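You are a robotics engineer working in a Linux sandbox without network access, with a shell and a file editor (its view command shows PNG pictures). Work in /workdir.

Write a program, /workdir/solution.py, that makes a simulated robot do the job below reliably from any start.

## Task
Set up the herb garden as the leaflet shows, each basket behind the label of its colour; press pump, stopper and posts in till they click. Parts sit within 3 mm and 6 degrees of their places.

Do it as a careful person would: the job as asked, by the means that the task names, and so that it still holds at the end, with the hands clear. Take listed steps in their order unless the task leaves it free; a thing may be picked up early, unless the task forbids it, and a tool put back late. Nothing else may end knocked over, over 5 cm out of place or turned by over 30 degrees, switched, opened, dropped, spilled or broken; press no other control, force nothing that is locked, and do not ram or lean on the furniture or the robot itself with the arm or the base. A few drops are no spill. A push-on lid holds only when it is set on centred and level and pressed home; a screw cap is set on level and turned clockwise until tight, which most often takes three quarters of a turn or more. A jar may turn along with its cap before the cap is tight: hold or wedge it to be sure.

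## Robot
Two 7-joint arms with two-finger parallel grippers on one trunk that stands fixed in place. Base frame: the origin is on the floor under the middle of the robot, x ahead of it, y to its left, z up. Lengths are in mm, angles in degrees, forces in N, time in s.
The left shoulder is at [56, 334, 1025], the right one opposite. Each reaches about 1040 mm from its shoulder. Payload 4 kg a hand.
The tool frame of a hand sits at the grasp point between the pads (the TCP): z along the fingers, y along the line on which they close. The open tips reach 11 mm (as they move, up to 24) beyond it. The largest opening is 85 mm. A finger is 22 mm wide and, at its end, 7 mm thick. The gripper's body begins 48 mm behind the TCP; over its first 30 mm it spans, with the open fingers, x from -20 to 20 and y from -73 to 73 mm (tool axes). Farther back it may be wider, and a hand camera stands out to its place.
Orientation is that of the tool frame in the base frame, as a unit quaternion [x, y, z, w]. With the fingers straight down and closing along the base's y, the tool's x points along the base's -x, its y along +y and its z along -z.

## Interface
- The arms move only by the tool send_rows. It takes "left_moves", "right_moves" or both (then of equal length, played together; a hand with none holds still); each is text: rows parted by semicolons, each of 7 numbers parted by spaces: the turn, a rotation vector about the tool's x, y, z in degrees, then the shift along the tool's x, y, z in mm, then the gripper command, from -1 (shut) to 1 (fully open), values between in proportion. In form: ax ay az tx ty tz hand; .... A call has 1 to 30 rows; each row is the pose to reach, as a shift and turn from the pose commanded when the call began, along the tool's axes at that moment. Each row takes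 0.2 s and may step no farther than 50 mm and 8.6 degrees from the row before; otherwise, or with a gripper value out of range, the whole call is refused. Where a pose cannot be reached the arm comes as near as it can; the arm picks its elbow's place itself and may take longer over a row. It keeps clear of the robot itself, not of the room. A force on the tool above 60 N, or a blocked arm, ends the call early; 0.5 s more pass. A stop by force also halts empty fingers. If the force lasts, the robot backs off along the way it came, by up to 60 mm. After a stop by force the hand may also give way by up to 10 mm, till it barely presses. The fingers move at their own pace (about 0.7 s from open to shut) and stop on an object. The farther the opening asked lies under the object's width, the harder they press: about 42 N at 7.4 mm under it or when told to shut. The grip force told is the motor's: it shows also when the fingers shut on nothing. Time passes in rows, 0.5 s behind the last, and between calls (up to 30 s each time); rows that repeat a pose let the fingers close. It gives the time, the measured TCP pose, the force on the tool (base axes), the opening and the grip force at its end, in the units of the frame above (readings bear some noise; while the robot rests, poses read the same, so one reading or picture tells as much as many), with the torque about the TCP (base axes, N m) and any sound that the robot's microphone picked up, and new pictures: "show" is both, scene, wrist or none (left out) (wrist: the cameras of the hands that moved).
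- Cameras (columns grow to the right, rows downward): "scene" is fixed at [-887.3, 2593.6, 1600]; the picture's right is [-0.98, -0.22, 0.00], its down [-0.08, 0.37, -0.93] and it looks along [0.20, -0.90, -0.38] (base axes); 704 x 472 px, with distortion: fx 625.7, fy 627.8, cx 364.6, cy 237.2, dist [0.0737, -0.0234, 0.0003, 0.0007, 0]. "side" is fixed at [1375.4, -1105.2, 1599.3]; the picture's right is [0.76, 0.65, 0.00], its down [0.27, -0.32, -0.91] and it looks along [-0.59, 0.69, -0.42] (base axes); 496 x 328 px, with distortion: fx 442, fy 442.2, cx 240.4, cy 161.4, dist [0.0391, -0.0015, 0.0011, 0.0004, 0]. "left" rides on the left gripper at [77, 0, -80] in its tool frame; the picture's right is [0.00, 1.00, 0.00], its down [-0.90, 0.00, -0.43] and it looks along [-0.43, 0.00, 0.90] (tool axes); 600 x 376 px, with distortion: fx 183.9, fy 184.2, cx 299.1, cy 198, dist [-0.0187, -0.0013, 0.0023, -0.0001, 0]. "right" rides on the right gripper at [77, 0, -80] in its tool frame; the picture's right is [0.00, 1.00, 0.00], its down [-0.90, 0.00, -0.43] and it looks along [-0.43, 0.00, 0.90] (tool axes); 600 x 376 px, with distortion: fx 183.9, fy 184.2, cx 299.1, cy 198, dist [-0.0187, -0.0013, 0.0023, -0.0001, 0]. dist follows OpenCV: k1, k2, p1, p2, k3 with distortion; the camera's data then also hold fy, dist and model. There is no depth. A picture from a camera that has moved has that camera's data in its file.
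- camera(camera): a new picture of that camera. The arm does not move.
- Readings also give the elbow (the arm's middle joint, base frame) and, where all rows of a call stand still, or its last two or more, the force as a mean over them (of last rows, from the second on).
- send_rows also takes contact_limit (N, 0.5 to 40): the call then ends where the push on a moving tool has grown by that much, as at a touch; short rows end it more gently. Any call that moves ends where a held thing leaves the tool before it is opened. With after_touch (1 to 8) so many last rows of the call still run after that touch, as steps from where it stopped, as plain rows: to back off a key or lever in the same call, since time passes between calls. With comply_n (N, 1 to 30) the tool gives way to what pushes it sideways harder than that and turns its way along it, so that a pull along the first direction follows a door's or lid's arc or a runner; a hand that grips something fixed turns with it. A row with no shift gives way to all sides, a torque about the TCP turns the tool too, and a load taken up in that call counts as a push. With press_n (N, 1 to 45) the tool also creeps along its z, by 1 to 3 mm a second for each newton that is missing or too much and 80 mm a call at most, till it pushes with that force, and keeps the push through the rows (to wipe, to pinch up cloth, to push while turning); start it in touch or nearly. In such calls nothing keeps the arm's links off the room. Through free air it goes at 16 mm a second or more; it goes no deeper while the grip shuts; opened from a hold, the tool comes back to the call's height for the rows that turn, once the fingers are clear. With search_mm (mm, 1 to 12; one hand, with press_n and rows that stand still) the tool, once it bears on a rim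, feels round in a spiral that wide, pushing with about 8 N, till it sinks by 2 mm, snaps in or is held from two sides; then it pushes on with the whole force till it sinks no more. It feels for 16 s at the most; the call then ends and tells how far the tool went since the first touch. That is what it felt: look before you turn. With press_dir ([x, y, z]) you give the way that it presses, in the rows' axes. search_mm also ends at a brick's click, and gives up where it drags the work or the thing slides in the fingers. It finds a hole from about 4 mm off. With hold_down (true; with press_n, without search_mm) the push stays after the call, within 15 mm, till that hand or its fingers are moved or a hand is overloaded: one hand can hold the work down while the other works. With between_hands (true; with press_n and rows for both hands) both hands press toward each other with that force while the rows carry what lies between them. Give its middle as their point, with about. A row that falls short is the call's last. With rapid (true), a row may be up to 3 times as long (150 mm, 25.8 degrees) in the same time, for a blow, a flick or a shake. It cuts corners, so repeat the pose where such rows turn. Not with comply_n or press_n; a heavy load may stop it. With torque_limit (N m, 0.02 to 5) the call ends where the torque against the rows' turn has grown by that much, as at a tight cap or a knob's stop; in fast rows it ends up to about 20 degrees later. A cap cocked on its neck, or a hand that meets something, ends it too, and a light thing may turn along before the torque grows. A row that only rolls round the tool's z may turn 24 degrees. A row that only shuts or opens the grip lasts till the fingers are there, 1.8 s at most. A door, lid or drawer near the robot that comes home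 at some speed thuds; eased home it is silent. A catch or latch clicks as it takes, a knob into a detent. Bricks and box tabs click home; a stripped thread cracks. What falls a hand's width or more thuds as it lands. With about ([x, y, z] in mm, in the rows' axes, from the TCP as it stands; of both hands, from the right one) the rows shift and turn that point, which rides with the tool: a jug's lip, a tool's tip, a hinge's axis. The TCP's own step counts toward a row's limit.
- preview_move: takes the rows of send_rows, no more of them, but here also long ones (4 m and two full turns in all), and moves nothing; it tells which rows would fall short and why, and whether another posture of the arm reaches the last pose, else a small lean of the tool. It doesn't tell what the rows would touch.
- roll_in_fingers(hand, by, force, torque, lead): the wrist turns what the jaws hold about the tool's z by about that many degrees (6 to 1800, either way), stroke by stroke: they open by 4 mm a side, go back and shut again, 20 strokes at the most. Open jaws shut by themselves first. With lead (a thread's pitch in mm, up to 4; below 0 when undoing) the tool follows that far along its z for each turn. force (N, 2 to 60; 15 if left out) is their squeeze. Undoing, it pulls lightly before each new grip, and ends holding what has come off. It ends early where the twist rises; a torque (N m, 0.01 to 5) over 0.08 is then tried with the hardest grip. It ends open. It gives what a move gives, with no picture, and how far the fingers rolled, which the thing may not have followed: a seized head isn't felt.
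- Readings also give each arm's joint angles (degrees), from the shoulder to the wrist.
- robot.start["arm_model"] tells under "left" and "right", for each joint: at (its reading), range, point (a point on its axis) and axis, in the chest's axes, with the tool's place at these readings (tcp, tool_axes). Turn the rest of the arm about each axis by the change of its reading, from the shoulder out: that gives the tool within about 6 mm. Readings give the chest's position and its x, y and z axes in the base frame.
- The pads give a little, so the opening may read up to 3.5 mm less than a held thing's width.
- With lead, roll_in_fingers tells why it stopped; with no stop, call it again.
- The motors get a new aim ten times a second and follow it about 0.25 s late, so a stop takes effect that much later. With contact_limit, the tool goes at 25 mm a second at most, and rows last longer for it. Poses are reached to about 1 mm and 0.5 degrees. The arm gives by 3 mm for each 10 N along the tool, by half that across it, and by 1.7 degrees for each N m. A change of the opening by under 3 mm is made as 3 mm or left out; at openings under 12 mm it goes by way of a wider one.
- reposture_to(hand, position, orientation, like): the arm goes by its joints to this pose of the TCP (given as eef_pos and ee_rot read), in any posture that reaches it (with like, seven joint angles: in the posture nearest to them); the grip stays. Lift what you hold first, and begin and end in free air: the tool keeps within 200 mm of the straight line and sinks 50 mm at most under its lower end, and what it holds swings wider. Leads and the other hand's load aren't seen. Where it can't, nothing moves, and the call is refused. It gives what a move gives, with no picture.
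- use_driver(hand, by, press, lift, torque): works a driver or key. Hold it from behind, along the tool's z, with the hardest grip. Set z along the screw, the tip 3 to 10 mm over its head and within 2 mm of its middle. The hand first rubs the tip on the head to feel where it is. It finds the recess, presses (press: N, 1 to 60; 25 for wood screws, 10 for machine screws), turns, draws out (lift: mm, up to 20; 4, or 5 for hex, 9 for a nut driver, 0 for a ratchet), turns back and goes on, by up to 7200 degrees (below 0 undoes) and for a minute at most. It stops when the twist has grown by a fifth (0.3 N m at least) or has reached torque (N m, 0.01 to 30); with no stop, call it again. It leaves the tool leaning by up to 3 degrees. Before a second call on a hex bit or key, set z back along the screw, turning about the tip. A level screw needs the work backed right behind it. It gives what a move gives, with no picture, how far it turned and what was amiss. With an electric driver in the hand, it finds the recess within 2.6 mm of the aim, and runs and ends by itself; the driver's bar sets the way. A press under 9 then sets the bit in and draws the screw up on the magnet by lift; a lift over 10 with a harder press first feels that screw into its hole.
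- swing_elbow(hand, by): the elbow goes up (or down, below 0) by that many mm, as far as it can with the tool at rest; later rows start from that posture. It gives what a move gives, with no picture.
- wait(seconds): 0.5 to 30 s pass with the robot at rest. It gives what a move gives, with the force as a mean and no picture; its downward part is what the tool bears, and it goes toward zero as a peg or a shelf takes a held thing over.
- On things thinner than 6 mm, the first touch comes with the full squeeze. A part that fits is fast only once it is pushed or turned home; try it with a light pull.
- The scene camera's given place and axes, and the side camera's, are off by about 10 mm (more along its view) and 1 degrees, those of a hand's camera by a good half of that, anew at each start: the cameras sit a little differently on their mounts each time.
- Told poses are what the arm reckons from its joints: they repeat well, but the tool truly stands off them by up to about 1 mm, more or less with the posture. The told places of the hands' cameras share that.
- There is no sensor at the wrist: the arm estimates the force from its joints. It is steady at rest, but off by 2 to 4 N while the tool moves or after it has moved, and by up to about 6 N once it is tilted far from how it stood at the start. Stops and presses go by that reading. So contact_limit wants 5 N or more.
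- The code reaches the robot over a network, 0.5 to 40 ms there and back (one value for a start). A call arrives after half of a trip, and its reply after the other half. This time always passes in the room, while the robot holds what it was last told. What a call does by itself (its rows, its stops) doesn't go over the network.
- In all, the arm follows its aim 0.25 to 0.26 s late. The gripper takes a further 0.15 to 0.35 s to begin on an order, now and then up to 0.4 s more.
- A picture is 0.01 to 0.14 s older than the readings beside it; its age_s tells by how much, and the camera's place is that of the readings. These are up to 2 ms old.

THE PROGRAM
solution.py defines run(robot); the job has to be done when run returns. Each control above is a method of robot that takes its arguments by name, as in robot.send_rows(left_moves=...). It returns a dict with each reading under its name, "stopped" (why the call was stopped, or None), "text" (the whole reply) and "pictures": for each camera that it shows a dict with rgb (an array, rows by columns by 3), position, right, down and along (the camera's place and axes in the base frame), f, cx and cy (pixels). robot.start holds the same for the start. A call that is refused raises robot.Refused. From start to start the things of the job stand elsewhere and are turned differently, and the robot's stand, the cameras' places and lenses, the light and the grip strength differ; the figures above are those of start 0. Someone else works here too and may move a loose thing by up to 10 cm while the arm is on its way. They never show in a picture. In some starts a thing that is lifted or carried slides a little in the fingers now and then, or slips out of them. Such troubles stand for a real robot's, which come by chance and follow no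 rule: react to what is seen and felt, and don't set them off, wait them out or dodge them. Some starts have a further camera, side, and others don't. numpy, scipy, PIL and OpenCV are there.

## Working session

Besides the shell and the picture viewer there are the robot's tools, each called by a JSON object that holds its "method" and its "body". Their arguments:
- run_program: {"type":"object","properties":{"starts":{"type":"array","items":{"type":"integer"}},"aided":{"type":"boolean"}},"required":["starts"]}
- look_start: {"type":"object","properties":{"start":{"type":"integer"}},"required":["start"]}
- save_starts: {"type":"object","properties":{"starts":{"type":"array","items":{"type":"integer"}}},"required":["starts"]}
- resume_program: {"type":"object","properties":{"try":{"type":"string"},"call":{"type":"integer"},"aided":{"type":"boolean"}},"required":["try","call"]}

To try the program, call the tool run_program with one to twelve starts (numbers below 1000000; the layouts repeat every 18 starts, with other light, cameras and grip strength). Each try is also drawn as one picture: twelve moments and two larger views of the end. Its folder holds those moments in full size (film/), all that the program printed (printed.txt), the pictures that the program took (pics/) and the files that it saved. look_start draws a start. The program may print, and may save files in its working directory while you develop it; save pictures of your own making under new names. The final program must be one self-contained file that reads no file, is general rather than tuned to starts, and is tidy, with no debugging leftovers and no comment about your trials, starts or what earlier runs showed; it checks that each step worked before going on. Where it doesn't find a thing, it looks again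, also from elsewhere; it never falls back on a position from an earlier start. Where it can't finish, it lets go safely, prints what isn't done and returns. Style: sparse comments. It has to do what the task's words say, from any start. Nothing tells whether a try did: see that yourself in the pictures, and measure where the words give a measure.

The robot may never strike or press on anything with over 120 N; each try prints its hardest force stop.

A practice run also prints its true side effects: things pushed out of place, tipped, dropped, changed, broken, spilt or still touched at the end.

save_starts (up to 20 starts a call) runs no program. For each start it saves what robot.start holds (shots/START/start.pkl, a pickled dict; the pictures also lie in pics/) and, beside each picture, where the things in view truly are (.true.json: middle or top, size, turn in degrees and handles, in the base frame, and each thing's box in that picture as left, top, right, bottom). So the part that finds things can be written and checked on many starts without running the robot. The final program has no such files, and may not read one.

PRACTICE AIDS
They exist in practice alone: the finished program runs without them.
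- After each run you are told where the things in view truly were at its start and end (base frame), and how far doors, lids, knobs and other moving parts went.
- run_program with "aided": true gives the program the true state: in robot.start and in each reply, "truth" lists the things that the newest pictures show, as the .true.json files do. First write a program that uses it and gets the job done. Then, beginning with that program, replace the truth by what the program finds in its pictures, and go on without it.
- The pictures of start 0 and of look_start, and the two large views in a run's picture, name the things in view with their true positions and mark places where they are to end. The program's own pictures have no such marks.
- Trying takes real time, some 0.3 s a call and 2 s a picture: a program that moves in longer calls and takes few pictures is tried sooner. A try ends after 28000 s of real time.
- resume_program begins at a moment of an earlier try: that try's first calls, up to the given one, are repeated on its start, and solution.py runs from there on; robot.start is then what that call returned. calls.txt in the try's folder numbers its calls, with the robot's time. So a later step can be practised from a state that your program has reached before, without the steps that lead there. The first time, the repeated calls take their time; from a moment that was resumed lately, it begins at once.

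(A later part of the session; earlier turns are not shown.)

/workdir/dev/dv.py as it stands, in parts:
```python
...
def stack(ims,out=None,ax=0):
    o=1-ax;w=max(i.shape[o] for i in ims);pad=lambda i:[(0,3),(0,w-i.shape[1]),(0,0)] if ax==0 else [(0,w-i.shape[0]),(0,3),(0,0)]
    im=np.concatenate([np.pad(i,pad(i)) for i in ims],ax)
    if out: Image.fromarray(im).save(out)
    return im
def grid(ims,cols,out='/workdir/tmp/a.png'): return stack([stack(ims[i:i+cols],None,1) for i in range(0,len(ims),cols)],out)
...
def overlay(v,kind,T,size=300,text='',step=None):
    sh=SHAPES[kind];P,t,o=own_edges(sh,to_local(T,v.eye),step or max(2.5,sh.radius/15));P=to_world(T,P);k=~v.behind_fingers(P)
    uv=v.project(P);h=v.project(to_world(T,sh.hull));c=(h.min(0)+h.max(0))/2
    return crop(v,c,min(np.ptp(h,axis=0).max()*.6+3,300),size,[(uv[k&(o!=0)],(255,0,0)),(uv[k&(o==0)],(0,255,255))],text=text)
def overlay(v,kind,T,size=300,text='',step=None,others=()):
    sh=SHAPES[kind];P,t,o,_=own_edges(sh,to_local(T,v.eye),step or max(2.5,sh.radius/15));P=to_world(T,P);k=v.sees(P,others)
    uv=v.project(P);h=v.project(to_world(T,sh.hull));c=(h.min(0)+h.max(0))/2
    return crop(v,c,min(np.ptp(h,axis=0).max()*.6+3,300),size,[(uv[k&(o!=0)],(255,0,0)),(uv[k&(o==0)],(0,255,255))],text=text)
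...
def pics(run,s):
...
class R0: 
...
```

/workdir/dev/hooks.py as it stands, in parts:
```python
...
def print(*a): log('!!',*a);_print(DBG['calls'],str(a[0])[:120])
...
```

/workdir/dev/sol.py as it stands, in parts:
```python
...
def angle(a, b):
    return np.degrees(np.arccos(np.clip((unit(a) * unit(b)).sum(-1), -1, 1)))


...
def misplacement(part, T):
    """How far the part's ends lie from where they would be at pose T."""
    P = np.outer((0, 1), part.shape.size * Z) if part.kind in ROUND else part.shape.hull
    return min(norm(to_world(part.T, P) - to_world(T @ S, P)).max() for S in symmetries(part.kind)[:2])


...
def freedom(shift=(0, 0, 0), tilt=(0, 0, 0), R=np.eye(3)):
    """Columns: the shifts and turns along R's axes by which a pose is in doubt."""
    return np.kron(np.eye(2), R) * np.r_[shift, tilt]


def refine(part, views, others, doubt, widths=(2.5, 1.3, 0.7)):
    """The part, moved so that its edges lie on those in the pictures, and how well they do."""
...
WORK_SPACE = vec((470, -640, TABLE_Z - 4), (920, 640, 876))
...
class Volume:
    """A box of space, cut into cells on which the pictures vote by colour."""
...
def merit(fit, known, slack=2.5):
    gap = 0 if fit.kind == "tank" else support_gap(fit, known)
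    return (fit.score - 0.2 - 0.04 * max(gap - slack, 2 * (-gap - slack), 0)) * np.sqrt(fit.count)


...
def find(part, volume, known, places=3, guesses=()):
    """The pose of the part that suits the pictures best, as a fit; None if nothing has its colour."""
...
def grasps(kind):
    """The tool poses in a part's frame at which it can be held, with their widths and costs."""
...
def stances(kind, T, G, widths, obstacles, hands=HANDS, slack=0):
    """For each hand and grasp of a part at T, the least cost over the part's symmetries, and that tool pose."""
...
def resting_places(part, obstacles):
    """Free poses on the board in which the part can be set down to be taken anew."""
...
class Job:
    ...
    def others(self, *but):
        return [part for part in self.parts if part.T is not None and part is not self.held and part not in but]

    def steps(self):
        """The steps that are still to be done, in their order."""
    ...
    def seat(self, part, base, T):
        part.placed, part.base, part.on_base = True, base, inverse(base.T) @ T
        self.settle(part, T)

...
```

```bash
cd /workdir/dev && cat src/45_calibrate.py; cat hooks.py x_drop.py dv.py t_y.py build.py ed.py mkres.py; ls
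```

```text
# ---------------------------------------------------------------- finding how a camera sits on its mount

# Outline of an open finger in the tool's frame, from point to point with the finger on the right.
FINGER_OUTLINE = vec([(9.87, -49.34, 8.3), (9.87, -43.83, 8.08)],
                     [(7.9, -42.6, 10.5), (-6.9, -42.6, 10.5)],
                     [(-11.04, -42.6, 4), (-11.04, -42.6, -24)],
                     [(6.53, -56.22, -33), (6.53, -56.07, -15.1)],
                     [(11.32, -71.47, -62.4), (11.32, -73.26, -48.5)],
                     [(6.56, -70.02, -34.5), (6.56, -63.69, -32.3)],
                     [(9.55, -12.56, -48.62), (9.55, -6.51, -48.77)])


def matched_rays(views):
    """For each pair of pictures, the rays of the spots that show in both."""
    sift = cv2.SIFT_create(contrastThreshold=0.015, enable_precise_upscale=True)
    spots = []
    for view in views:
        mask = 1 - cv2.dilate(view.outline(view.tool, [Box(22, 85, -85, 20)]).astype(np.uint8), np.ones((15, 15)))
        keys, looks = sift.detectAndCompute(cv2.cvtColor(view.rgb, cv2.COLOR_RGB2GRAY), mask)
        small = [key.size < 12 for key in keys]
        if sum(small) > 8:
            spots.append((view, view.directions([key.pt for key in keys])[small], unit(np.sqrt(looks[small]))))
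    pairs = []
    for (a, rays_a, looks_a), (b, rays_b, looks_b) in itertools.combinations(spots, 2):
        gap = 1 - looks_a @ looks_b.T
        best, (first, second) = gap.argmin(1), np.sort(gap)[:, :2].T
        sure = (first < 0.64 * second) & (gap.argmin(0)[best] == np.arange(len(best)))
        pairs.append((a, b, rays_a[sure], rays_b[best[sure]]))
    return pairs


def finger_spots(view, image, reach):
    """Points of the fingers' outline, the pixels where the image shows them, and the normals there."""
    lines = np.vstack([FINGER_OUTLINE, FINGER_OUTLINE[:, ::-1] * (1, -1, 1)])
    P = to_world(view.tool, lines[:, :1] + spread(0, 1, 0.125)[:, None] * (lines[:, 1:] - lines[:, :1]))
    pixel = view.project(P)
    normal = unit(np.gradient(pixel, axis=1))[..., ::-1] * (1, -1)
    offsets = np.arange(-reach - 3, reach + 3.1, 0.125)
    across = sample(image, pixel[:, :, None] + offsets[:, None] * normal[:, :, None])
    rise = 8 * ndimage.gaussian_filter1d(across, 5, order=1)[..., 24:-24]
    found = (rise.max(-1) > 5) & view.framed(pixel)
    return P[found], (pixel + offsets[24:-24][rise.argmax(-1), None] * normal)[found], normal[found]


def mount_error(views):
    """The shift and turn of the camera that make the room agree between its pictures and put the fingers right."""
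    pairs = matched_rays(views)
    red = np.mean([view.smooth[..., 0] for view in views], axis=0)

    def misfit(error, fingers):
        for view in views:
            view.mount(error)
        misses = [error / (40, 40, 40, 3, 3, 3, 1)]
        for a, b, rays_a, rays_b in pairs:
            Ra, Rb = a.camera[:3, :3], b.camera[:3, :3]
            line_b = np.cross(b.eye - a.eye, rays_a @ Ra.T) @ Rb
            line_a = np.cross(b.eye - a.eye, rays_b @ Rb.T) @ Ra
            misses.append(a.focal[0] * (line_b * rays_b).sum(1) / np.hypot(norm(line_a[:, :2]), norm(line_b[:, :2])))
        if fingers:
            P, pixel, normal = fingers
            misses.append(((views[0].project(P) - pixel) * normal).sum(1) + error[6])
        return np.concatenate(misses)

    error = np.zeros(7)
    for scale, reach in ((3, 0), (1, 0), (0.3, 0), (1, 6), (0.3, 2)):
        views[0].mount(error)
        fingers = reach and finger_spots(views[0], red, reach)
        error = least_squares(misfit, error, loss="cauchy", f_scale=scale, args=(fingers,), xtol=1e-4).x
    return error[:6]
import pickle, time, traceback
np.set_printoptions(suppress=True, precision=1, linewidth=250)
KIND={'garden tank':'tank','water pump':'pump','grow deck':'deck','filler stopper':'stopper','basil basket':'basket','thyme basket':'basket','dill basket':'basket','peat plug':'plug','clear dome':'dome','lamp post':'post','light bar':'bar','garden board':'board'}
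DBG=dict(calls=0,pics=[],truth=[],t0=time.time(),job=None)
_print=print;LOG=open('log.txt','w')
def log(*a): _print('[%d p%d %ds]'%(DBG['calls'],len(DBG['pics']),time.time()-DBG['t0']),*a,flush=True,file=LOG)
def print(*a): log('!!',*a);_print(DBG['calls'],str(a[0])[:120])
def terr(part):
    c=[t for t in DBG['truth'] if KIND.get(t['name'])==part.kind]
    if not c or part.T is None: return ''
    t=min(c,key=lambda t:norm(part.centre-t['centre']))
    return 'err%s tilt %.0f/%d'%(part.centre-t['centre'],angle(part.T[:3,2],Z),t['tilt'])+('' if part.kind in ROUND else ' yaw %.1f/%d'%(np.degrees(np.arctan2(-part.T[0,1],part.T[1,1]))-90,t['yaw']))
class Spy:
    def __init__(s,r): s.r=r;s.start=r.start;s.Refused=r.Refused
    def __getattr__(s,n):
        def call(**k):
            DBG['calls']+=1
            try: rep=getattr(s.r,n)(**k)
            except s.Refused as e: log('REFUSED',n,e);raise
            if n=='camera':
                DBG['truth']=rep.get('truth') or [];DBG['last']=dict(rep['pictures'][k['camera']],hand=k['camera'],truth=DBG['truth'],call=DBG['calls'])
            elif n=='preview_move':
                if 'short' in rep['text']: log('   preview',rep['text'][-170:])
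            elif n=='reposture_to': log('   reposture',k['hand'],np.round(k['like']),'->',np.round(rep[k['hand']+'_joint angles']),rep['stopped'] or '')
            elif (rep.get('stopped') and ('contact_limit' not in k or 'passed its limit' in rep['stopped'] or 'left the' in rep['stopped'])) or rep.get('heard'): log('   stop',rep.get('stopped'),'heard',rep.get('heard'))
            return rep
        return call
def wrap(cls,name,after):
    f=getattr(cls,name)
    def g(*a,**k):
        r=f(*a,**k);after(r,*a);return r
    setattr(cls,name,g)
_refine=refine
def refine(*a,**k):
    r=_refine(*a,**k);DBG.setdefault('fits',[]).append(r);del DBG['fits'][:-12];return r
def sc(n=1): return ' '.join('%s %.2f/%d'%(f.kind,f.score,f.count) for f in DBG['fits'][-n:])
def onview(v,arm):
    j=DBG['job'];c=DBG['last'];c['jpg']=cv2.imencode('.png',c.pop('rgb'))[1]
    c.update(width=v.opening,mount=arm.mount,gain=arm.gain,tag=traceback.extract_stack()[-3].name,parts=[(p.kind,p.colour,p.T) for p in j.others()],held=j.held and (j.held.kind,j.held.colour,j.grasp))
    DBG['pics'].append(c)
def dsc(h,T): return 'tilt%d tw%d d%d'%(angle(T[:3,2],-Z)*np.sign(T[2,0]+.01),twist_of(h,T)[0],norm(wrist_of(h,T)))
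def rel(p): return to_local(p.base.T,p.T[:3,3]) if p.placed else 'NOT PLACED'
wrap(Arm,'view',onview)
wrap(Arm,'feel_down',lambda r,a,T,*_:log('   down left %.1f xy'%r,(a.pose[:3,3]-T[:3,3])[:2],'load',a.load,'w %.1f'%a.opening,'STOP' if a.reply['stopped'] else ''))
def stockerr(j):
    T={(t['name'],tuple(t['centre'])):t for c in DBG['pics'][-16:] for t in c['truth']}.values();out=[]
    for p in j.others(j.board):
        e=[norm(p.centre-t['centre']) for t in T if KIND.get(t['name'])==p.kind]
        if e and min(e)>4: out.append('OFF %s %s %.0f'%(p.name,p.centre,min(e)))
    return out
def onsend(r,a,*_):
    if traceback.extract_stack()[-3].name=='press': log('   bear',a.load,a.pose[:3,3],a.command[:3,3]-a.pose[:3,3],np.round(a.read('wrist_torque')*100),(r or '')[30:70])
wrap(Arm,'send',onsend)
wrap(Arm,'press',lambda r,a,*_:log('   eased',r,a.load,a.pose[:3,3]))
def thand(p,v):
    c=[t for t in DBG['truth'] if KIND.get(t['name'])==p.kind]
    if not c: return ''
    t=min(c,key=lambda t:norm(p.centre-t['centre']))
    return 'TRUE%s tilt %d/%.0f'%((vec(*t['centre'])-p.centre)@v.tool[:3,:3],t['tilt'],angle(p.T[:3,2],Z))
wrap(Arm,'grip',lambda r,a,o:log('    grip %.1f: %.1f f %.1f'%(o,a.opening,a.read('grip_force'))) if traceback.extract_stack()[-3].name=='pinch' and a.aim<DBG.get('aim',99) and not DBG.update(aim=a.aim) else DBG.update(aim=a.aim))
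wrap(Job,'take_stock',lambda r,j,v:log('stock',[p.name+' LOST' for p in j.parts if p.T is None],stockerr(j),'steps left',len(j.steps()),{h:(a.mount,a.gain,a.blind) for h,a in j.arms.items()} if j.surveys==1 else ''))
wrap(Job,'inspect',lambda r,j,a,p:log('INSPECT',p.name,a,p.centre,terr(p),sc()))
wrap(Job,'pick',lambda r,j,a,p,l:log('  picked c%.0f'%l.cost,dsc(a.name,l.pick),'last' if l.last else 'STAGE','w %.1f/%.1f f %.1f'%(a.opening,l.width,a.read('grip_force')),np.round(a.read('joint angles')).astype(int),sc()))
def onhand(r,j,v):
    d=inverse(v.tool)@r.T;e=inverse(j.grasp);F=DBG['fits']
    log('  inhand',to_world(d,r.shape.centre)-to_world(e,r.shape.centre),rotvec_of(d[:3,:3]@e[:3,:3].T),'%.2f'%F[-4].score,'SLID %.2f'%r.score if any(r is f for f in F[-3:]) else '',thand(j.held.at(v.tool@e),v))
wrap(Job,'in_hand',onhand)
wrap(Job,'aim_over',lambda r,j,a,l,s:log('  over',dsc(a.name,r),np.round(a.read('joint angles')).astype(int),*((sc(1+(s.base.kind!='tank')+(s.base.kind=='basket')),terr(s.base)) if l.last else ())))
def onconf(r,j,a,p,s,*_):
    f=DBG['fits'][-1];g=s.base.T@s.seat
    log('  CONFIRM',p.name,p.placed,f.centre-p.at(g).centre,'mis %.1f'%misplacement(f,g),sc(),terr(f))
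wrap(Job,'confirm',onconf)
_init=Job.__init__
def _i(j,r): _init(j,r);DBG['job']=j
Job.__init__=_i
ATTEMPTS=9
_run=run
def run(robot):
    try: _run(Spy(robot))
    finally:
        pickle.dump(DBG['pics'],open('pics.pkl','wb'));log('end cpu %.0f rss %d'%(time.process_time(),__import__('resource').getrusage(0).ru_maxrss//1024))
wrap(Job,'press_home',lambda r,j,h,p,s:log('  HOME',p.name,p.placed))
_tr=Job.travel
def _travel(j,arm,end,then=()):
    if 'rng' not in DBG:
        DBG['rng']=r=np.random.default_rng(int(abs(j.robot.start['left_eef_pos'][0]*10+j.robot.start['right_eef_pos'][1]*1000)))
        DBG['due']={k:r.integers(n) for k,n in dict(pump=1,deck=1,stopper=1,basket=3,plug=3,dome=3,post=2,bar=1).items() if r.random()<(0.8 if k=='pump' else .5)};log('DUE',DBG['due'])
    p,r=j.held,DBG['rng']
    if p and p.kind in DBG['due'] and norm(end[:2,3]-j.tank.centre[:2])<150 and end[2,3]>810 and sum(q.placed for q in j.parts if q.kind==p.kind)==DBG['due'][p.kind]:
        del DBG['due'][p.kind]
        if r.random()<.5 or not arm.able(j.stops(arm,arm.command,end)): _tr(j,arm,end,then)
        else:
            poses=arm.path(j.stops(arm,arm.command,end),30);arm.follow(poses[:max(1,int(len(poses)*r.uniform(.4,1)))])
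        log('DROP',p.name,to_local(j.tank.T,(arm.pose@inverse(j.grasp))[:3,3]))
        arm.grip(arm.opening+8);raise Slipped('dropped on purpose')
    return _tr(j,arm,end,then)
Job.travel=_travel
ATTEMPTS=8
import sys,os,pickle,glob,time;sys.path.insert(0,'/workdir/dev')
os.system('python /workdir/dev/build.py')
from sol import *
import sol
from PIL import Image
np.set_printoptions(suppress=True,linewidth=170,precision=2)
_L,_X,_k=pickle.load(open('/workdir/tmp/fing3.pkl','rb'));CAL=dict(zip(_k,_X))
def mkview(c,s,hand=None,w=None):
    v=View(c,hand or c['hand'],w or c['width']);v.truth=c.get('truth');v.tag=c.get('tag')
    if (s,v.hand) in CAL: v.mount(CAL[s,v.hand])
    return v
def views(run,s): return [mkview(c,s) for c in pickle.load(open(f'/workdir/runs/{run:03d}_start{s}/views.pkl','rb'))]
KIND={'garden tank':'tank','water pump':'pump','grow deck':'deck','filler stopper':'stopper','basil basket':'basket','thyme basket':'basket','dill basket':'basket','peat plug':'plug','clear dome':'dome','lamp post':'post','light bar':'bar','garden board':'board'}
COL={'basil basket':'green','thyme basket':'purple','dill basket':'yellow'}
def tpose(t):
    k=KIND[t['name']];R=turn(Z*(t['yaw']+90));c=vec(*t['centre'])
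    if k=='board': return pose((c[0],c[1],720),R)
    if k=='pump' and 80<t['tilt']<100: R=R@turn(-90*Y)
    T=pose(c-R@SHAPES[k].centre,R)
    if t['tilt']==0: T[2,3]=t['foot_top_z'][0]
    return T
def stack(ims,out=None,ax=0):
    o=1-ax;w=max(i.shape[o] for i in ims);pad=lambda i:[(0,3),(0,w-i.shape[1]),(0,0)] if ax==0 else [(0,w-i.shape[0]),(0,3),(0,0)]
    im=np.concatenate([np.pad(i,pad(i)) for i in ims],ax)
    if out: Image.fromarray(im).save(out)
    return im
def grid(ims,cols,out='/workdir/tmp/a.png'): return stack([stack(ims[i:i+cols],None,1) for i in range(0,len(ims),cols)],out)
def crop(v,uv,half,size,dots=(),gam=.7,text=''):
    S=size/(2*half);g=(np.arange(size)+.5)/S-half
    mx,my=np.meshgrid((uv[0]+g).astype(np.float32),(uv[1]+g).astype(np.float32))
    im=cv2.remap(v.rgb,mx,my,cv2.INTER_CUBIC);im=np.ascontiguousarray((255*(im/255)**gam).astype(np.uint8))
    for pts,col in dots:
        for p in pts:
            q=((p-uv+half)*S-.5)
            if abs(q).max()<5000: cv2.circle(im,(int(q[0]*16),int(q[1]*16)),16,col,-1,cv2.LINE_AA,4)
    if text: cv2.putText(im,text,(2,12),0,.42,(255,0,0))
    return im
def overlay(v,kind,T,size=300,text='',step=None):
    sh=SHAPES[kind];P,t,o=own_edges(sh,to_local(T,v.eye),step or max(2.5,sh.radius/15));P=to_world(T,P);k=~v.behind_fingers(P)
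    uv=v.project(P);h=v.project(to_world(T,sh.hull));c=(h.min(0)+h.max(0))/2
    return crop(v,c,min(np.ptp(h,axis=0).max()*.6+3,300),size,[(uv[k&(o!=0)],(255,0,0)),(uv[k&(o==0)],(0,255,255))],text=text)
def overlay(v,kind,T,size=300,text='',step=None,others=()):
    sh=SHAPES[kind];P,t,o,_=own_edges(sh,to_local(T,v.eye),step or max(2.5,sh.radius/15));P=to_world(T,P);k=v.sees(P,others)
    uv=v.project(P);h=v.project(to_world(T,sh.hull));c=(h.min(0)+h.max(0))/2
    return crop(v,c,min(np.ptp(h,axis=0).max()*.6+3,300),size,[(uv[k&(o!=0)],(255,0,0)),(uv[k&(o==0)],(0,255,255))],text=text)
def scene(V):
    tr={}
    for v in V:
        for t in v.truth or []: tr[(t['name'],tuple(t['centre']))]=t
    out=[]
    for t in tr.values():
        if t['name'] in KIND:
            p=Part(KIND[t['name']],COL.get(t['name']),tpose(t));p.truth=t;out.append(p)
    return out
def balance(V,S=None):
    for h in HANDS:
        W=[v for v in V if v.hand==h]
        if W:
            g=board_gain(W)
            for v in W: v.gain=g;v.likenesses={}
SURV=[(9,s) for s in(0,1,3,4,7,8,11,13,15,17)]
def pics(run,s):
    out=[]
    C=pickle.load(open(f'/workdir/runs/{run:03d}_start{s}/pics.pkl','rb'));last={c['hand']:c for c in C}
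    for c in C:
        c['mount'],c['gain']=last[c['hand']]['mount'],last[c['hand']]['gain']
        c['rgb']=cv2.imdecode(c['jpg'],1);v=View(c,c['hand'],c['width']);v.mount(c['mount']);v.gain=c['gain']
        v.truth,v.tag,v.call=c['truth'],c['tag'],c['call'];v.parts=[Part(*p) for p in c['parts']]
        v.held=c['held'] and Part(c['held'][0],c['held'][1],v.tool@inverse(c['held'][2]));out.append(v)
    return out
import json,resource
def rss(): return resource.getrusage(resource.RUSAGE_SELF).ru_maxrss//1024
def raw(run,s,n=None):
    """views of a run from its pics folder (open fingers assumed), calibrated on the first 16"""
    out=[]
    for f in sorted(glob.glob(f'/workdir/runs/{run:03d}_start{s}/pics/*t.png'),key=lambda f:int(os.path.basename(f).split('_')[0])):
        if os.path.basename(f).startswith('000'): continue
        c=json.load(open(f[:-3]+'json'));c['rgb']=np.array(Image.open(f));v=View(c,'left' if 'left' in f else 'right',85.2);v.file=f;v.truth=None;out.append(v)
        if len(out)==n: break
    for h in HANDS:
        own=[v for v in out[:16] if v.hand==h];m,g=mount_error(own),board_gain(own)
        for v in out:
            if v.hand==h: v.mount(m);v.gain=g
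    return out
class R0: 
    start={f'{h}_{k}':v for h in HANDS for k,v in (('eef_pos',[0,0,0]),('ee_rot',[0,0,0,1]))}
def surv(s):
    out=[]
    for c in pickle.load(open(f'/workdir/tmp/surv/{s}.pkl','rb')):
        v=View(c,c['hand'],c['width']);v.tool,v.camera,v.truth=c['tool'],c['camera'],c['truth'];out.append(v)
    balance(out)
    for h in HANDS:
        b=washed_out([v for v in out if v.hand==h])
        for v in out:
            if v.hand==h: v.blind=b
    return out
ALL=sorted(int(f[:-4]) for f in os.listdir('/workdir/tmp/surv'))
from dv import *
V=pics(37,23)
W=V[41:57];j=Job(R0);j.surveys=2
for q in V[41].parts:
    next(p for p in j.parts if (p.kind,p.colour)==(q.kind,q.colour) and p.T is None).T=q.T
for s in j.steps():
    for p in j.others():
        if (p.kind,p.colour)==s[:2] and not p.placed and (s.base.placed or s.base is j.tank) and misplacement(p,s.base.T@s.seat)<4: j.seat(p,s.base,p.T);break
print([p.name for p in j.parts if p.placed]);t=time.time()
j.take_stock(W);print([(p.name,p.centre) for p in j.parts if p.placed],[p.name for p in j.parts if p.T is None],j.tank.centre,time.time()-t)
import glob,sys
src=''.join(open(f).read() for f in sorted(glob.glob('/workdir/dev/src/[0-9]*.py')))
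open('/workdir/dev/sol.py','w').write(src)
if len(sys.argv)>1:
    extra=''.join('\n\n'+open(f).read() for f in sys.argv[1:] if f!='final')
    open('/workdir/solution.py','w').write(src+extra)
import glob
class F:
    def __init__(s,n): s.p=n if '.' in n else glob.glob('/workdir/dev/src/%s*'%n)[0];s.s=open(s.p).read()
    def rep(s,a,b):
        assert s.s.count(a)==1,(s.s.count(a),a)
        s.s=s.s.replace(a,b);s.save()
    def span(s,a,b,new):
        assert s.s.count(a)==1,(s.s.count(a),a)
        i=s.s.index(a);j=s.s.index(b,i) if b else len(s.s)
        s.s=s.s[:i]+new+s.s[j:];s.save()
    def save(s): open(s.p,'w').write(s.s)
# python mkres.py run start call -> res.py (state of the job at the first picture at/after that call); build with hooks.py res.py
import sys,pickle,numpy as np
run,s,call=map(int,sys.argv[1:4])
C=pickle.load(open(f'/workdir/runs/{run:03d}_start{s}/pics.pkl','rb'));last={c['hand']:c for c in C}
c=[c for c in C if c['call']>call][0]
state=[(k,col,np.round(T,5).tolist()) for k,col,T in c['parts']]
cal={h:(last[h]['mount'].round(4).tolist(),last[h]['gain'].round(4).tolist()) for h in last}
open('/workdir/dev/res.py','w').write(f'''
STATE={state!r}
CAL={cal!r}
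_w=Job.work
def work(j):
    for h,a in j.arms.items():
        a.mount,a.gain=map(np.array,CAL[h]);a.offset=a.view().offset;a.command=a.pose
    for k,c,T in STATE:
        p=next(p for p in j.parts if (p.kind,p.colour)==(k,c) and p.T is None);p.T=np.array(T)
    for s in j.steps():
        for p in j.others():
            if (p.kind,p.colour)==s[:2] and not p.placed and (s.base.placed or s.base is j.tank) and misplacement(p,s.base.T@s.seat)<4: j.seat(p,s.base,p.T);break
    j.surveys=1;sv=j.survey
    def first(): j.survey=sv
    j.survey=first
    {sys.argv[4] if len(sys.argv)>4 else 'pass'}
    _w(j)
Job.work=work
''')
allstock.sh
ba.py
ba0.py
ba2.py
base0.py
base1.py
base2.py
build.py
colstat.py
cu.py
dv.py
e.py
e1.py
e2.py
e3.py
e4.py
e5.py
e6.py
ed.py
fing.py
fing2.py
fing3.py
hooks.py
meas.py
mkres.py
mksurv.py
mont.py
res.py
slides.py
sol.py
src
t_12.py
t_15.py
t_28.py
t_31.py
t_74.py
t_a.py
t_brown.py
t_cal.py
t_clear.py
t_exp.py
t_fall.py
t_find.py
t_fit.py
t_insp.py
t_joint.py
t_ov.py
t_ov2.py
t_plan.py
t_slide.py
t_stock.py
t_tune.py
t_x.py
t_y.py
x1.py
x2.py
x_drop.py
x_tip.py
```

```bash
cd /workdir && tail -25 runs/038_start105/log.txt | cut -c1-220; echo; tail -22 runs/038_start102/log.txt | cut -c1-220; cat dev/t_fall.py
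```

```text
[1117 p253 2409s]    bear [-2.4 -1.6  9.2] [ 753.  -184.7  896.7] [-1.  -0.2 -8. ] [ 0. 14.  6.] 
[1118 p253 2413s]    bear [-1.6 -1.8 12.1] [ 752.9 -185.   896.6] [ -2.1  -0.5 -11.9] [-1. 15.  3.] 
[1119 p253 2416s]    bear [-1.4 -1.5 15.2] [ 753.1 -185.1  896.5] [ -3.2  -0.9 -14.9] [ 4. 16.  1.] 
[1120 p253 2419s]    bear [-1.3 -1.7 16.9] [ 753.  -185.6  896.5] [ -3.9  -0.9 -17. ] [18. 27.  9.] 
[1121 p253 2422s]    bear [-0.8 -1.  18.7] [ 752.7 -185.8  896.4] [ -4.4  -1.2 -18.9] [10. 21.  4.] 
[1122 p253 2424s]    stop None heard snap
[1122 p253 2425s]    bear [-2.9 -0.7 20.8] [ 751.2 -185.7  895.6] [ -3.5  -1.7 -20.2] [ 3. 23. -1.] 
[1123 p253 2430s]    eased True [1.2 0.  0.1] [ 751.5 -185.5  895.7]
[1123 p253 2430s]    eased True [1.2 0.  0.1] [ 751.5 -185.5  895.7]
[1123 p253 2430s]    eased True [1.2 0.  0.1] [ 751.5 -185.5  895.7]
[1138 p257 2448s] INSPECT bar right [570.8 204.5 739.6] err[ 0.8 -0.5 -0.4] tilt 0/0 yaw 90.0/-90 bar 0.93/1253
[1143 p258 2455s]    down left 0.3 xy [0.3 0. ] load [ 1.4 -0.5  0.4] w 63.9 
[1145 p258 2461s]   picked c16 tilt39 tw57 d613 last w 44.0/44.0 f 46.9 [ 20  67 -26  69 -24  28  82] bar 0.92/506
[1147 p258 2467s] DROP bar [-88.8 130.6 220.1]
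[1148 p258 2469s]    stop None heard thud
[1149 p258 2470s] !! bar: dropped on purpose
[1205 p274 2541s] stock [] [] steps left 1 
[1205 p274 2546s] !! bar: no bar can be reached
[1257 p290 2622s] stock [] [] steps left 1 
[1257 p290 2627s] !! bar: no bar can be reached
[1309 p306 2703s] stock [] [] steps left 1 
[1309 p306 2708s] !! bar: no bar can be reached
[1361 p322 2786s] stock [] [] steps left 1 
[1363 p322 2799s] !! Not done: bar
[1363 p322 2799s] end cpu 407 rss 587

[203 p47 582s]    down left 9.2 xy [1.  0.5] load [0.7 0.5 3. ] w 40.0 STOP
[206 p47 591s]    down left 6.9 xy [0.5 0.3] load [-0.9  0.8  3.9] w 40.0 STOP
[207 p47 594s]    bear [-3.9 -0.7 12.2] [773.7 -65.3 777.5] [-0.5  0.1 -6.9] [-34.  15.  -4.] 
[208 p47 597s]    stop None heard snap
[208 p47 597s]    bear [-2.9 -1.3 16. ] [773.7 -65.5 776.1] [ -1.9   0.1 -10.6] [-27.  26.   7.] 
[209 p47 600s]    eased True [-0.3  1.2  3.9] [774.  -65.5 776. ]
[220 p49 618s] INSPECT deck left [764.7 283.4 746. ] err[-0.3 -0.6 -0. ] tilt 0/0 yaw -117.1/-117 deck 0.63/946
[221 p49 618s]    preview d would fall short: row 22, 23, 24 (row 22: joint 7 at its end (1 is at the shoulder); short by 30.0 mm and 2.0 degrees; another posture of the arm reaches the last pose)
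[223 p49 631s]    reposture left [-43.  30. -35.  90.  35.  55.  37.] -> [-82.  20. -71. 104. -12.  40.  52.] 
[228 p50 640s]    down left 0.2 xy [ 0.3 -0.2] load [-0.6  0.5 -2.2] w 70.0 
[230 p50 644s]   picked c10 tilt40 tw-30 d554 last w 49.9/50.0 f 34.7 [-19  62 -28  83   4   5  35] deck 0.79/174
[232 p50 652s] DROP deck [  2.1  81.8 100.2]
[234 p50 655s] !! deck: dropped on purpose
[289 p66 744s] !! deck: the tank is not to be seen
[341 p82 840s] !! deck: the tank is not to be seen
[393 p98 936s] !! deck: the tank is not to be seen
[445 p114 1031s] !! deck: the tank is not to be seen
[497 p130 1118s] !! deck: the tank is not to be seen
[549 p146 1208s] !! deck: the tank is not to be seen
[601 p162 1301s] !! deck: the tank is not to be seen
[603 p162 1321s] !! Not done: deck, stopper, green basket, purple basket, yellow basket, plug, plug, plug, dome, dome, dome, post, post, bar
[603 p162 1321s] end cpu 207 rss 476
from dv import *
rng=np.random.default_rng(int(sys.argv[1]))
ATT={'pump':[(0,0),(0,90),(90,0),(0,143)],'stopper':[(0,0),(0,53),(0,117),(0,180)],'basket':[(0,0),(0,73),(0,180)],'plug':[(0,0),(0,85.6),(0,180)],'dome':[(0,0),(0,180)],'post':[(0,90)],'bar':[(0,0),(0,90),(0,180)],'deck':[(0,0),(0,167)]}
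def job(layout,kind):
    if layout==14: layout=13
    j=Job(R0)
    for k,c,T in pickle.load(open(f'/workdir/tmp/det{layout}.pkl','rb')):
        next(p for p in j.parts if (p.kind,p.colour)==(k,c) and p.T is None).T=T
    skip=rng.integers(3 if kind in('basket','plug','dome') else 2 if kind=='post' else 1)
    for s in j.steps():
        p=next((p for p in j.others() if (p.kind,p.colour)==s[:2] and not p.placed),None)
        if p is None: return job((layout+1)%18,kind)
        if s.kind==kind:
            if not skip: return j,p,s
            skip-=1
        j.seat(p,s.base,s.base.T@s.seat)
def drop(j,p,att,region):
    for _ in range(300):
        R=turn(rng.uniform(0,360)*Z)@turn((*att,0));t=j.tank.T
        xy={'board':to_world(j.board.T,vec(rng.uniform(-135,135),rng.uniform(-420,420),12)),'table':vec(rng.uniform(490,860),rng.uniform(-520,520),TABLE_Z),
            'tank':to_world(t,vec(rng.uniform(-40,40),rng.uniform(-90,90),6)),'deck':to_world(t,vec(rng.uniform(-45,45),rng.uniform(-100,100),69))}[region]
        T=pose(xy-R@p.shape.centre,R);T[2,3]=xy[2]-(p.shape.hull@R[2]).min();q=p.at(shifted(T,2*Z))
        if support_gap(q,j.others(p))>0.5: p.T=T;return True
for kind in sys.argv[3:]:
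    kind,_,only=kind.partition(':')
    for att in ATT[kind][int(only or 0):]:
        for region in ['board','table']+(['tank'] if kind=='pump' else ['deck'] if kind in('stopper','basket','plug','dome') else []):
            out=[]
            for n in range(int(sys.argv[2])):
                j,p,s=job(rng.integers(18),kind);goal=s.base.T@s.seat
                if not drop(j,p,att,region): continue
                c=p.centre;r='L'
                for k in range(1,6):
                    leg=j.plan(p,goal)
                    if not leg:
                        alone=route(p,goal,[o for o in j.others(p) if o.placed or o.kind in('tank','board')])
                        r='(%s%d %d,%d y%d)'%('room' if alone else 'X',k,c[0],c[1]-j.tank.T[1,3],np.degrees(np.arctan2(p.T[1,2],p.T[0,2])));break
                    if leg.last: r=str(k);break
                    p.T=leg.target
                    if abs(angle(p.T[:3,2],Z)-30)<1: p.T=pose((*p.T[:2,3],BOARD_Z))
                out.append(r)
            print(kind,att,region,' '.join(out),flush=True)
```

```bash
cd /workdir/dev && cat > t_z.py <<'E'
from dv import *
def mkjob(v,surveys=2):
    j=Job(R0);j.surveys=surveys
    for q in v.parts:
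        next(p for p in j.parts if (p.kind,p.colour)==(q.kind,q.colour) and p.T is None).T=q.T
    for s in j.steps():
        for p in j.others():
            if (p.kind,p.colour)==s[:2] and not p.placed and (s.base.placed or s.base is j.tank) and misplacement(p,s.base.T@s.seat)<4: j.seat(p,s.base,p.T);break
    return j
if __name__=='__main__':
    V=pics(38,105);v=V[-1];j=mkjob(v)
    bar=[p for p in j.parts if p.kind=='bar'][0];s=j.steps()[0];goal=s.base.T@s.seat
    print(bar.T,j.tank.T,[t for t in v.truth if t['name']=='light bar'])
    G,w,q=grasps('bar')
    for T in (bar.T,goal):
        c,_=stances('bar',T,G,w,j.others(bar));print(np.isfinite(c).sum(1),c.min(1))
    P=resting_places(bar,j.others(bar));print(len(P))
    c0,_=stances('bar',bar.T,G,w,j.others(bar));c1,_=stances('bar',goal,G,w,j.others(bar))
    for T in P:
        c,_=stances('bar',T,G,w,j.others(bar));print(T[:3,3],T[2,:3],T[:3,1],np.isfinite(c).sum(1),(c+c0).min(),(c+c1).min())
    grid([V[-14].rgb,V[-13].rgb],2)
E
python t_z.py
```

```text
[[ -1.     0.01  -0.   620.15]
 [  0.01   1.     0.    64.8 ]
 [  0.     0.    -1.   746.29]
 [  0.     0.     0.     1.  ]] [[  1.    -0.     0.   754.52]
 [  0.     1.    -0.   -65.42]
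 [ -0.     0.     1.   731.11]
 [  0.     0.     0.     1.  ]] [{'name': 'light bar', 'centre': [620.0, 65.0, 740.0], 'size': [270.0, 44.0, 16.0], 'yaw': -90.0, 'tilt': 180, 'foot_top_z': [732.0, 748.0]}]
[6 6] [3.56 3.57]
[16 71] [4.15 3.63]
54
[625.21 159.85 732.  ] [0. 0. 1.] [0. 1. 0.] [191 144] inf 5.872976317580897
[625.21 159.85 732.  ] [0. 0. 1.] [-1.  0.  0.] [191 144] inf 5.699368548792176
[625.21 159.85 732.  ] [0. 0. 1.] [-0.87 -0.5   0.  ] [191  95] inf 5.254341106003029
[625.21 159.85 732.  ] [0. 0. 1.] [-0.5  -0.87  0.  ] [191 152] inf 5.334846631705134
[617.21 159.85 754.  ] [-1.  0.  0.] [0. 1. 0.] [148  70] inf inf
[621.21 152.92 754.  ] [-1.  0.  0.] [-0.87  0.5   0.  ] [54 18] inf inf
[625.21 151.85 754.  ] [-1.  0.  0.] [-1.  0.  0.] [112  54] inf inf
[629.21 152.92 754.  ] [-1.  0.  0.] [-0.87 -0.5   0.  ] [130   6] inf inf
[632.14 155.85 754.  ] [-1.  0.  0.] [-0.5  -0.87  0.  ] [148  54] inf inf
[633.21 159.85 754.  ] [-1.  0.  0.] [-0. -1.  0.] [148  52] inf inf
[629.21 166.77 754.  ] [-1.  0.  0.] [ 0.87 -0.5   0.  ] [130  36] inf inf
[625.21 167.85 754.  ] [-1.  0.  0.] [ 1. -0.  0.] [130  72] inf inf
[621.21 166.77 754.  ] [-1.  0.  0.] [0.87 0.5  0.  ] [148  72] inf inf
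[618.28 163.85 754.  ] [-1.  0.  0.] [0.5  0.87 0.  ] [148  72] inf inf
[633.21 159.85 754.  ] [1. 0. 0.] [0. 1. 0.] [148  52] inf inf
[629.21 166.77 754.  ] [1. 0. 0.] [-0.87  0.5   0.  ] [130  36] inf inf
[625.21 167.85 754.  ] [1. 0. 0.] [-1.  0.  0.] [130  72] inf inf
[621.21 166.77 754.  ] [1. 0. 0.] [-0.87 -0.5   0.  ] [148  72] inf inf
[618.28 163.85 754.  ] [1. 0. 0.] [-0.5  -0.87  0.  ] [148  72] inf inf
[617.21 159.85 754.  ] [1. 0. 0.] [-0. -1.  0.] [148  70] inf inf
[621.21 152.92 754.  ] [1. 0. 0.] [ 0.87 -0.5   0.  ] [54 18] inf inf
[625.21 151.85 754.  ] [1. 0. 0.] [ 1. -0.  0.] [112  54] inf inf
[629.21 152.92 754.  ] [1. 0. 0.] [0.87 0.5  0.  ] [130   6] inf inf
[632.14 155.85 754.  ] [1. 0. 0.] [0.5  0.87 0.  ] [148  54] inf inf
[580.14  -5.14 732.  ] [0. 0. 1.] [0. 1. 0.] [191 191] inf 6.171225321652962
[580.14  -5.14 732.  ] [0. 0. 1.] [-0.5   0.87  0.  ] [191 191] inf 6.685840285571514
[580.14  -5.14 732.  ] [0. 0. 1.] [-0.5  -0.87  0.  ] [191 191] inf 5.505504287367786
[572.14  -5.14 754.  ] [-1.  0.  0.] [0. 1. 0.] [120 148] inf inf
[573.22  -9.14 754.  ] [-1.  0.  0.] [-0.5   0.87  0.  ] [100 148] inf inf
[587.07  -9.14 754.  ] [-1.  0.  0.] [-0.5  -0.87  0.  ] [148 108] inf inf
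[588.14  -5.14 754.  ] [-1.  0.  0.] [-0. -1.  0.] [138 130] inf inf
[587.07  -1.14 754.  ] [-1.  0.  0.] [ 0.5  -0.87  0.  ] [118 148] inf inf
[573.22  -1.14 754.  ] [-1.  0.  0.] [0.5  0.87 0.  ] [148 126] inf inf
[588.14  -5.14 754.  ] [1. 0. 0.] [0. 1. 0.] [138 130] inf inf
[587.07  -1.14 754.  ] [1. 0. 0.] [-0.5   0.87  0.  ] [118 148] inf inf
[573.22  -1.14 754.  ] [1. 0. 0.] [-0.5  -0.87  0.  ] [148 126] inf inf
[572.14  -5.14 754.  ] [1. 0. 0.] [-0. -1.  0.] [120 148] inf inf
[573.22  -9.14 754.  ] [1. 0. 0.] [ 0.5  -0.87  0.  ] [100 148] inf inf
[587.07  -9.14 754.  ] [1. 0. 0.] [0.5  0.87 0.  ] [148 108] inf inf
[620.15  64.8  732.  ] [0. 0. 1.] [0. 1. 0.] [191 191] inf 6.382571522430975
[620.15  64.8  732.  ] [0. 0. 1.] [-0.87 -0.5   0.  ] [191 124] inf 5.2238179066909725
[620.15  64.8  732.  ] [0. 0. 1.] [-0.5  -0.87  0.  ] [191 191] inf 5.430292449895416
[612.15  64.8  754.  ] [-1.  0.  0.] [0. 1. 0.] [130  94] inf inf
[624.15  57.87 754.  ] [-1.  0.  0.] [-0.87 -0.5   0.  ] [112   0] inf inf
[627.07  60.8  754.  ] [-1.  0.  0.] [-0.5  -0.87  0.  ] [148  76] inf inf
[628.15  64.8  754.  ] [-1.  0.  0.] [-0. -1.  0.] [148  76] inf inf
[616.15  71.73 754.  ] [-1.  0.  0.] [0.87 0.5  0.  ] [130  94] inf inf
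[613.22  68.8  754.  ] [-1.  0.  0.] [0.5  0.87 0.  ] [148  94] inf inf
[628.15  64.8  754.  ] [1. 0. 0.] [0. 1. 0.] [148  76] inf inf
[616.15  71.73 754.  ] [1. 0. 0.] [-0.87 -0.5   0.  ] [130  94] inf inf
[613.22  68.8  754.  ] [1. 0. 0.] [-0.5  -0.87  0.  ] [148  94] inf inf
[612.15  64.8  754.  ] [1. 0. 0.] [-0. -1.  0.] [130  94] inf inf
[624.15  57.87 754.  ] [1. 0. 0.] [0.87 0.5  0.  ] [112   0] inf inf
[627.07  60.8  754.  ] [1. 0. 0.] [0.5  0.87 0.  ] [148  76] inf inf
```

```bash
cd /workdir/dev && cat > t_w.py <<'E'
from t_z import *
for s in (102,103):
    V=pics(38,s);i=[k for k,v in enumerate(V) if v.tag=='look' and len(V)-k>=16]
    # first survey after the drop
    k=next(k for k in range(20,len(V)) if all(v.tag=='look' for v in V[k:k+16]) and V[k].call>(230 if s==102 else 0) and not any(p.kind=='deck' for p in V[k].parts))
    W=V[k:k+16];j=mkjob(W[0]);print(s,k,[p.name for p in j.parts if p.placed])
    tr={t['name']:t for v in W for t in v.truth};print(tr['garden tank'],tr['grow deck'])
    f=refine(j.tank,W,j.others(j.tank),freedom((3,3,3),(3,3,3)));print('still',f.score,f.count,f.centre)
    vol=Volume(W,*WORK_SPACE)
    f=find(j.tank,vol,[],4,[]);print('find',f.score,f.count,f.centre,merit(f,[]))
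    d=find(j.deck,vol,j.others(j.deck),4,[]);print('deck',d.score,d.count,d.centre,merit(d,j.others(j.deck)),angle(d.T[:3,2],Z))
    f=refine(j.tank,W,j.others(j.tank)+[d],freedom((3,3,3),(3,3,3)));print('still2',f.score,f.count,f.centre)
    grid([overlay(v,'tank',j.tank.T,380) for v in W[2:5]]+[overlay(v,'deck',d.T,380) for v in W[2:5]],3,f'/workdir/tmp/b{s}.png')
E
python t_w.py; python -c "
from dv import *
stack([np.array(Image.open(f'/workdir/tmp/b{s}.png')) for s in (102,103)],'/workdir/tmp/a.png')"
```

```text
102 50 ['pump']
{'name': 'garden tank', 'centre': [754.0, -65.0, 764.0], 'size': [272.0, 110.0, 65.0], 'yaw': -90.0, 'tilt': 0, 'foot_top_z': [732.0, 797.0]} {'name': 'grow deck', 'centre': [759.0, 16.0, 811.0], 'size': [208.0, 106.0, 29.0], 'yaw': -96.0, 'tilt': 0, 'foot_top_z': [797.0, 826.0]}
still 0.2983866085001155 6137 [752.86 -65.54 764.82]
find 0.08763863004919258 4340 [889.15 -95.14 761.96] -7.4022183272546345
deck 0.5375852159820179 6423 [758.01  15.92 811.33] 27.055301632263237 0.0
still2 0.4693445130129329 3667 [753.03 -65.53 764.9 ]
103 40 ['pump']
{'name': 'garden tank', 'centre': [754.0, 135.0, 764.0], 'size': [272.0, 110.0, 65.0], 'yaw': -90.0, 'tilt': 0, 'foot_top_z': [732.0, 797.0]} {'name': 'grow deck', 'centre': [754.0, 135.0, 804.0], 'size': [208.0, 106.0, 29.0], 'yaw': -90.0, 'tilt': 0, 'foot_top_z': [790.0, 819.0]}
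still 0.2467365606401989 5726 [755.08 136.08 764.04]
find 0.2832329234942197 6648 [755.11 136.21 764.04] 6.786418760360097
deck 0.12813367611335516 3112 [926.95 196.01 744.18] -8.822204829523473 160.63759237566654
still2 0.2467365606401989 5726 [755.08 136.08 764.04]
```

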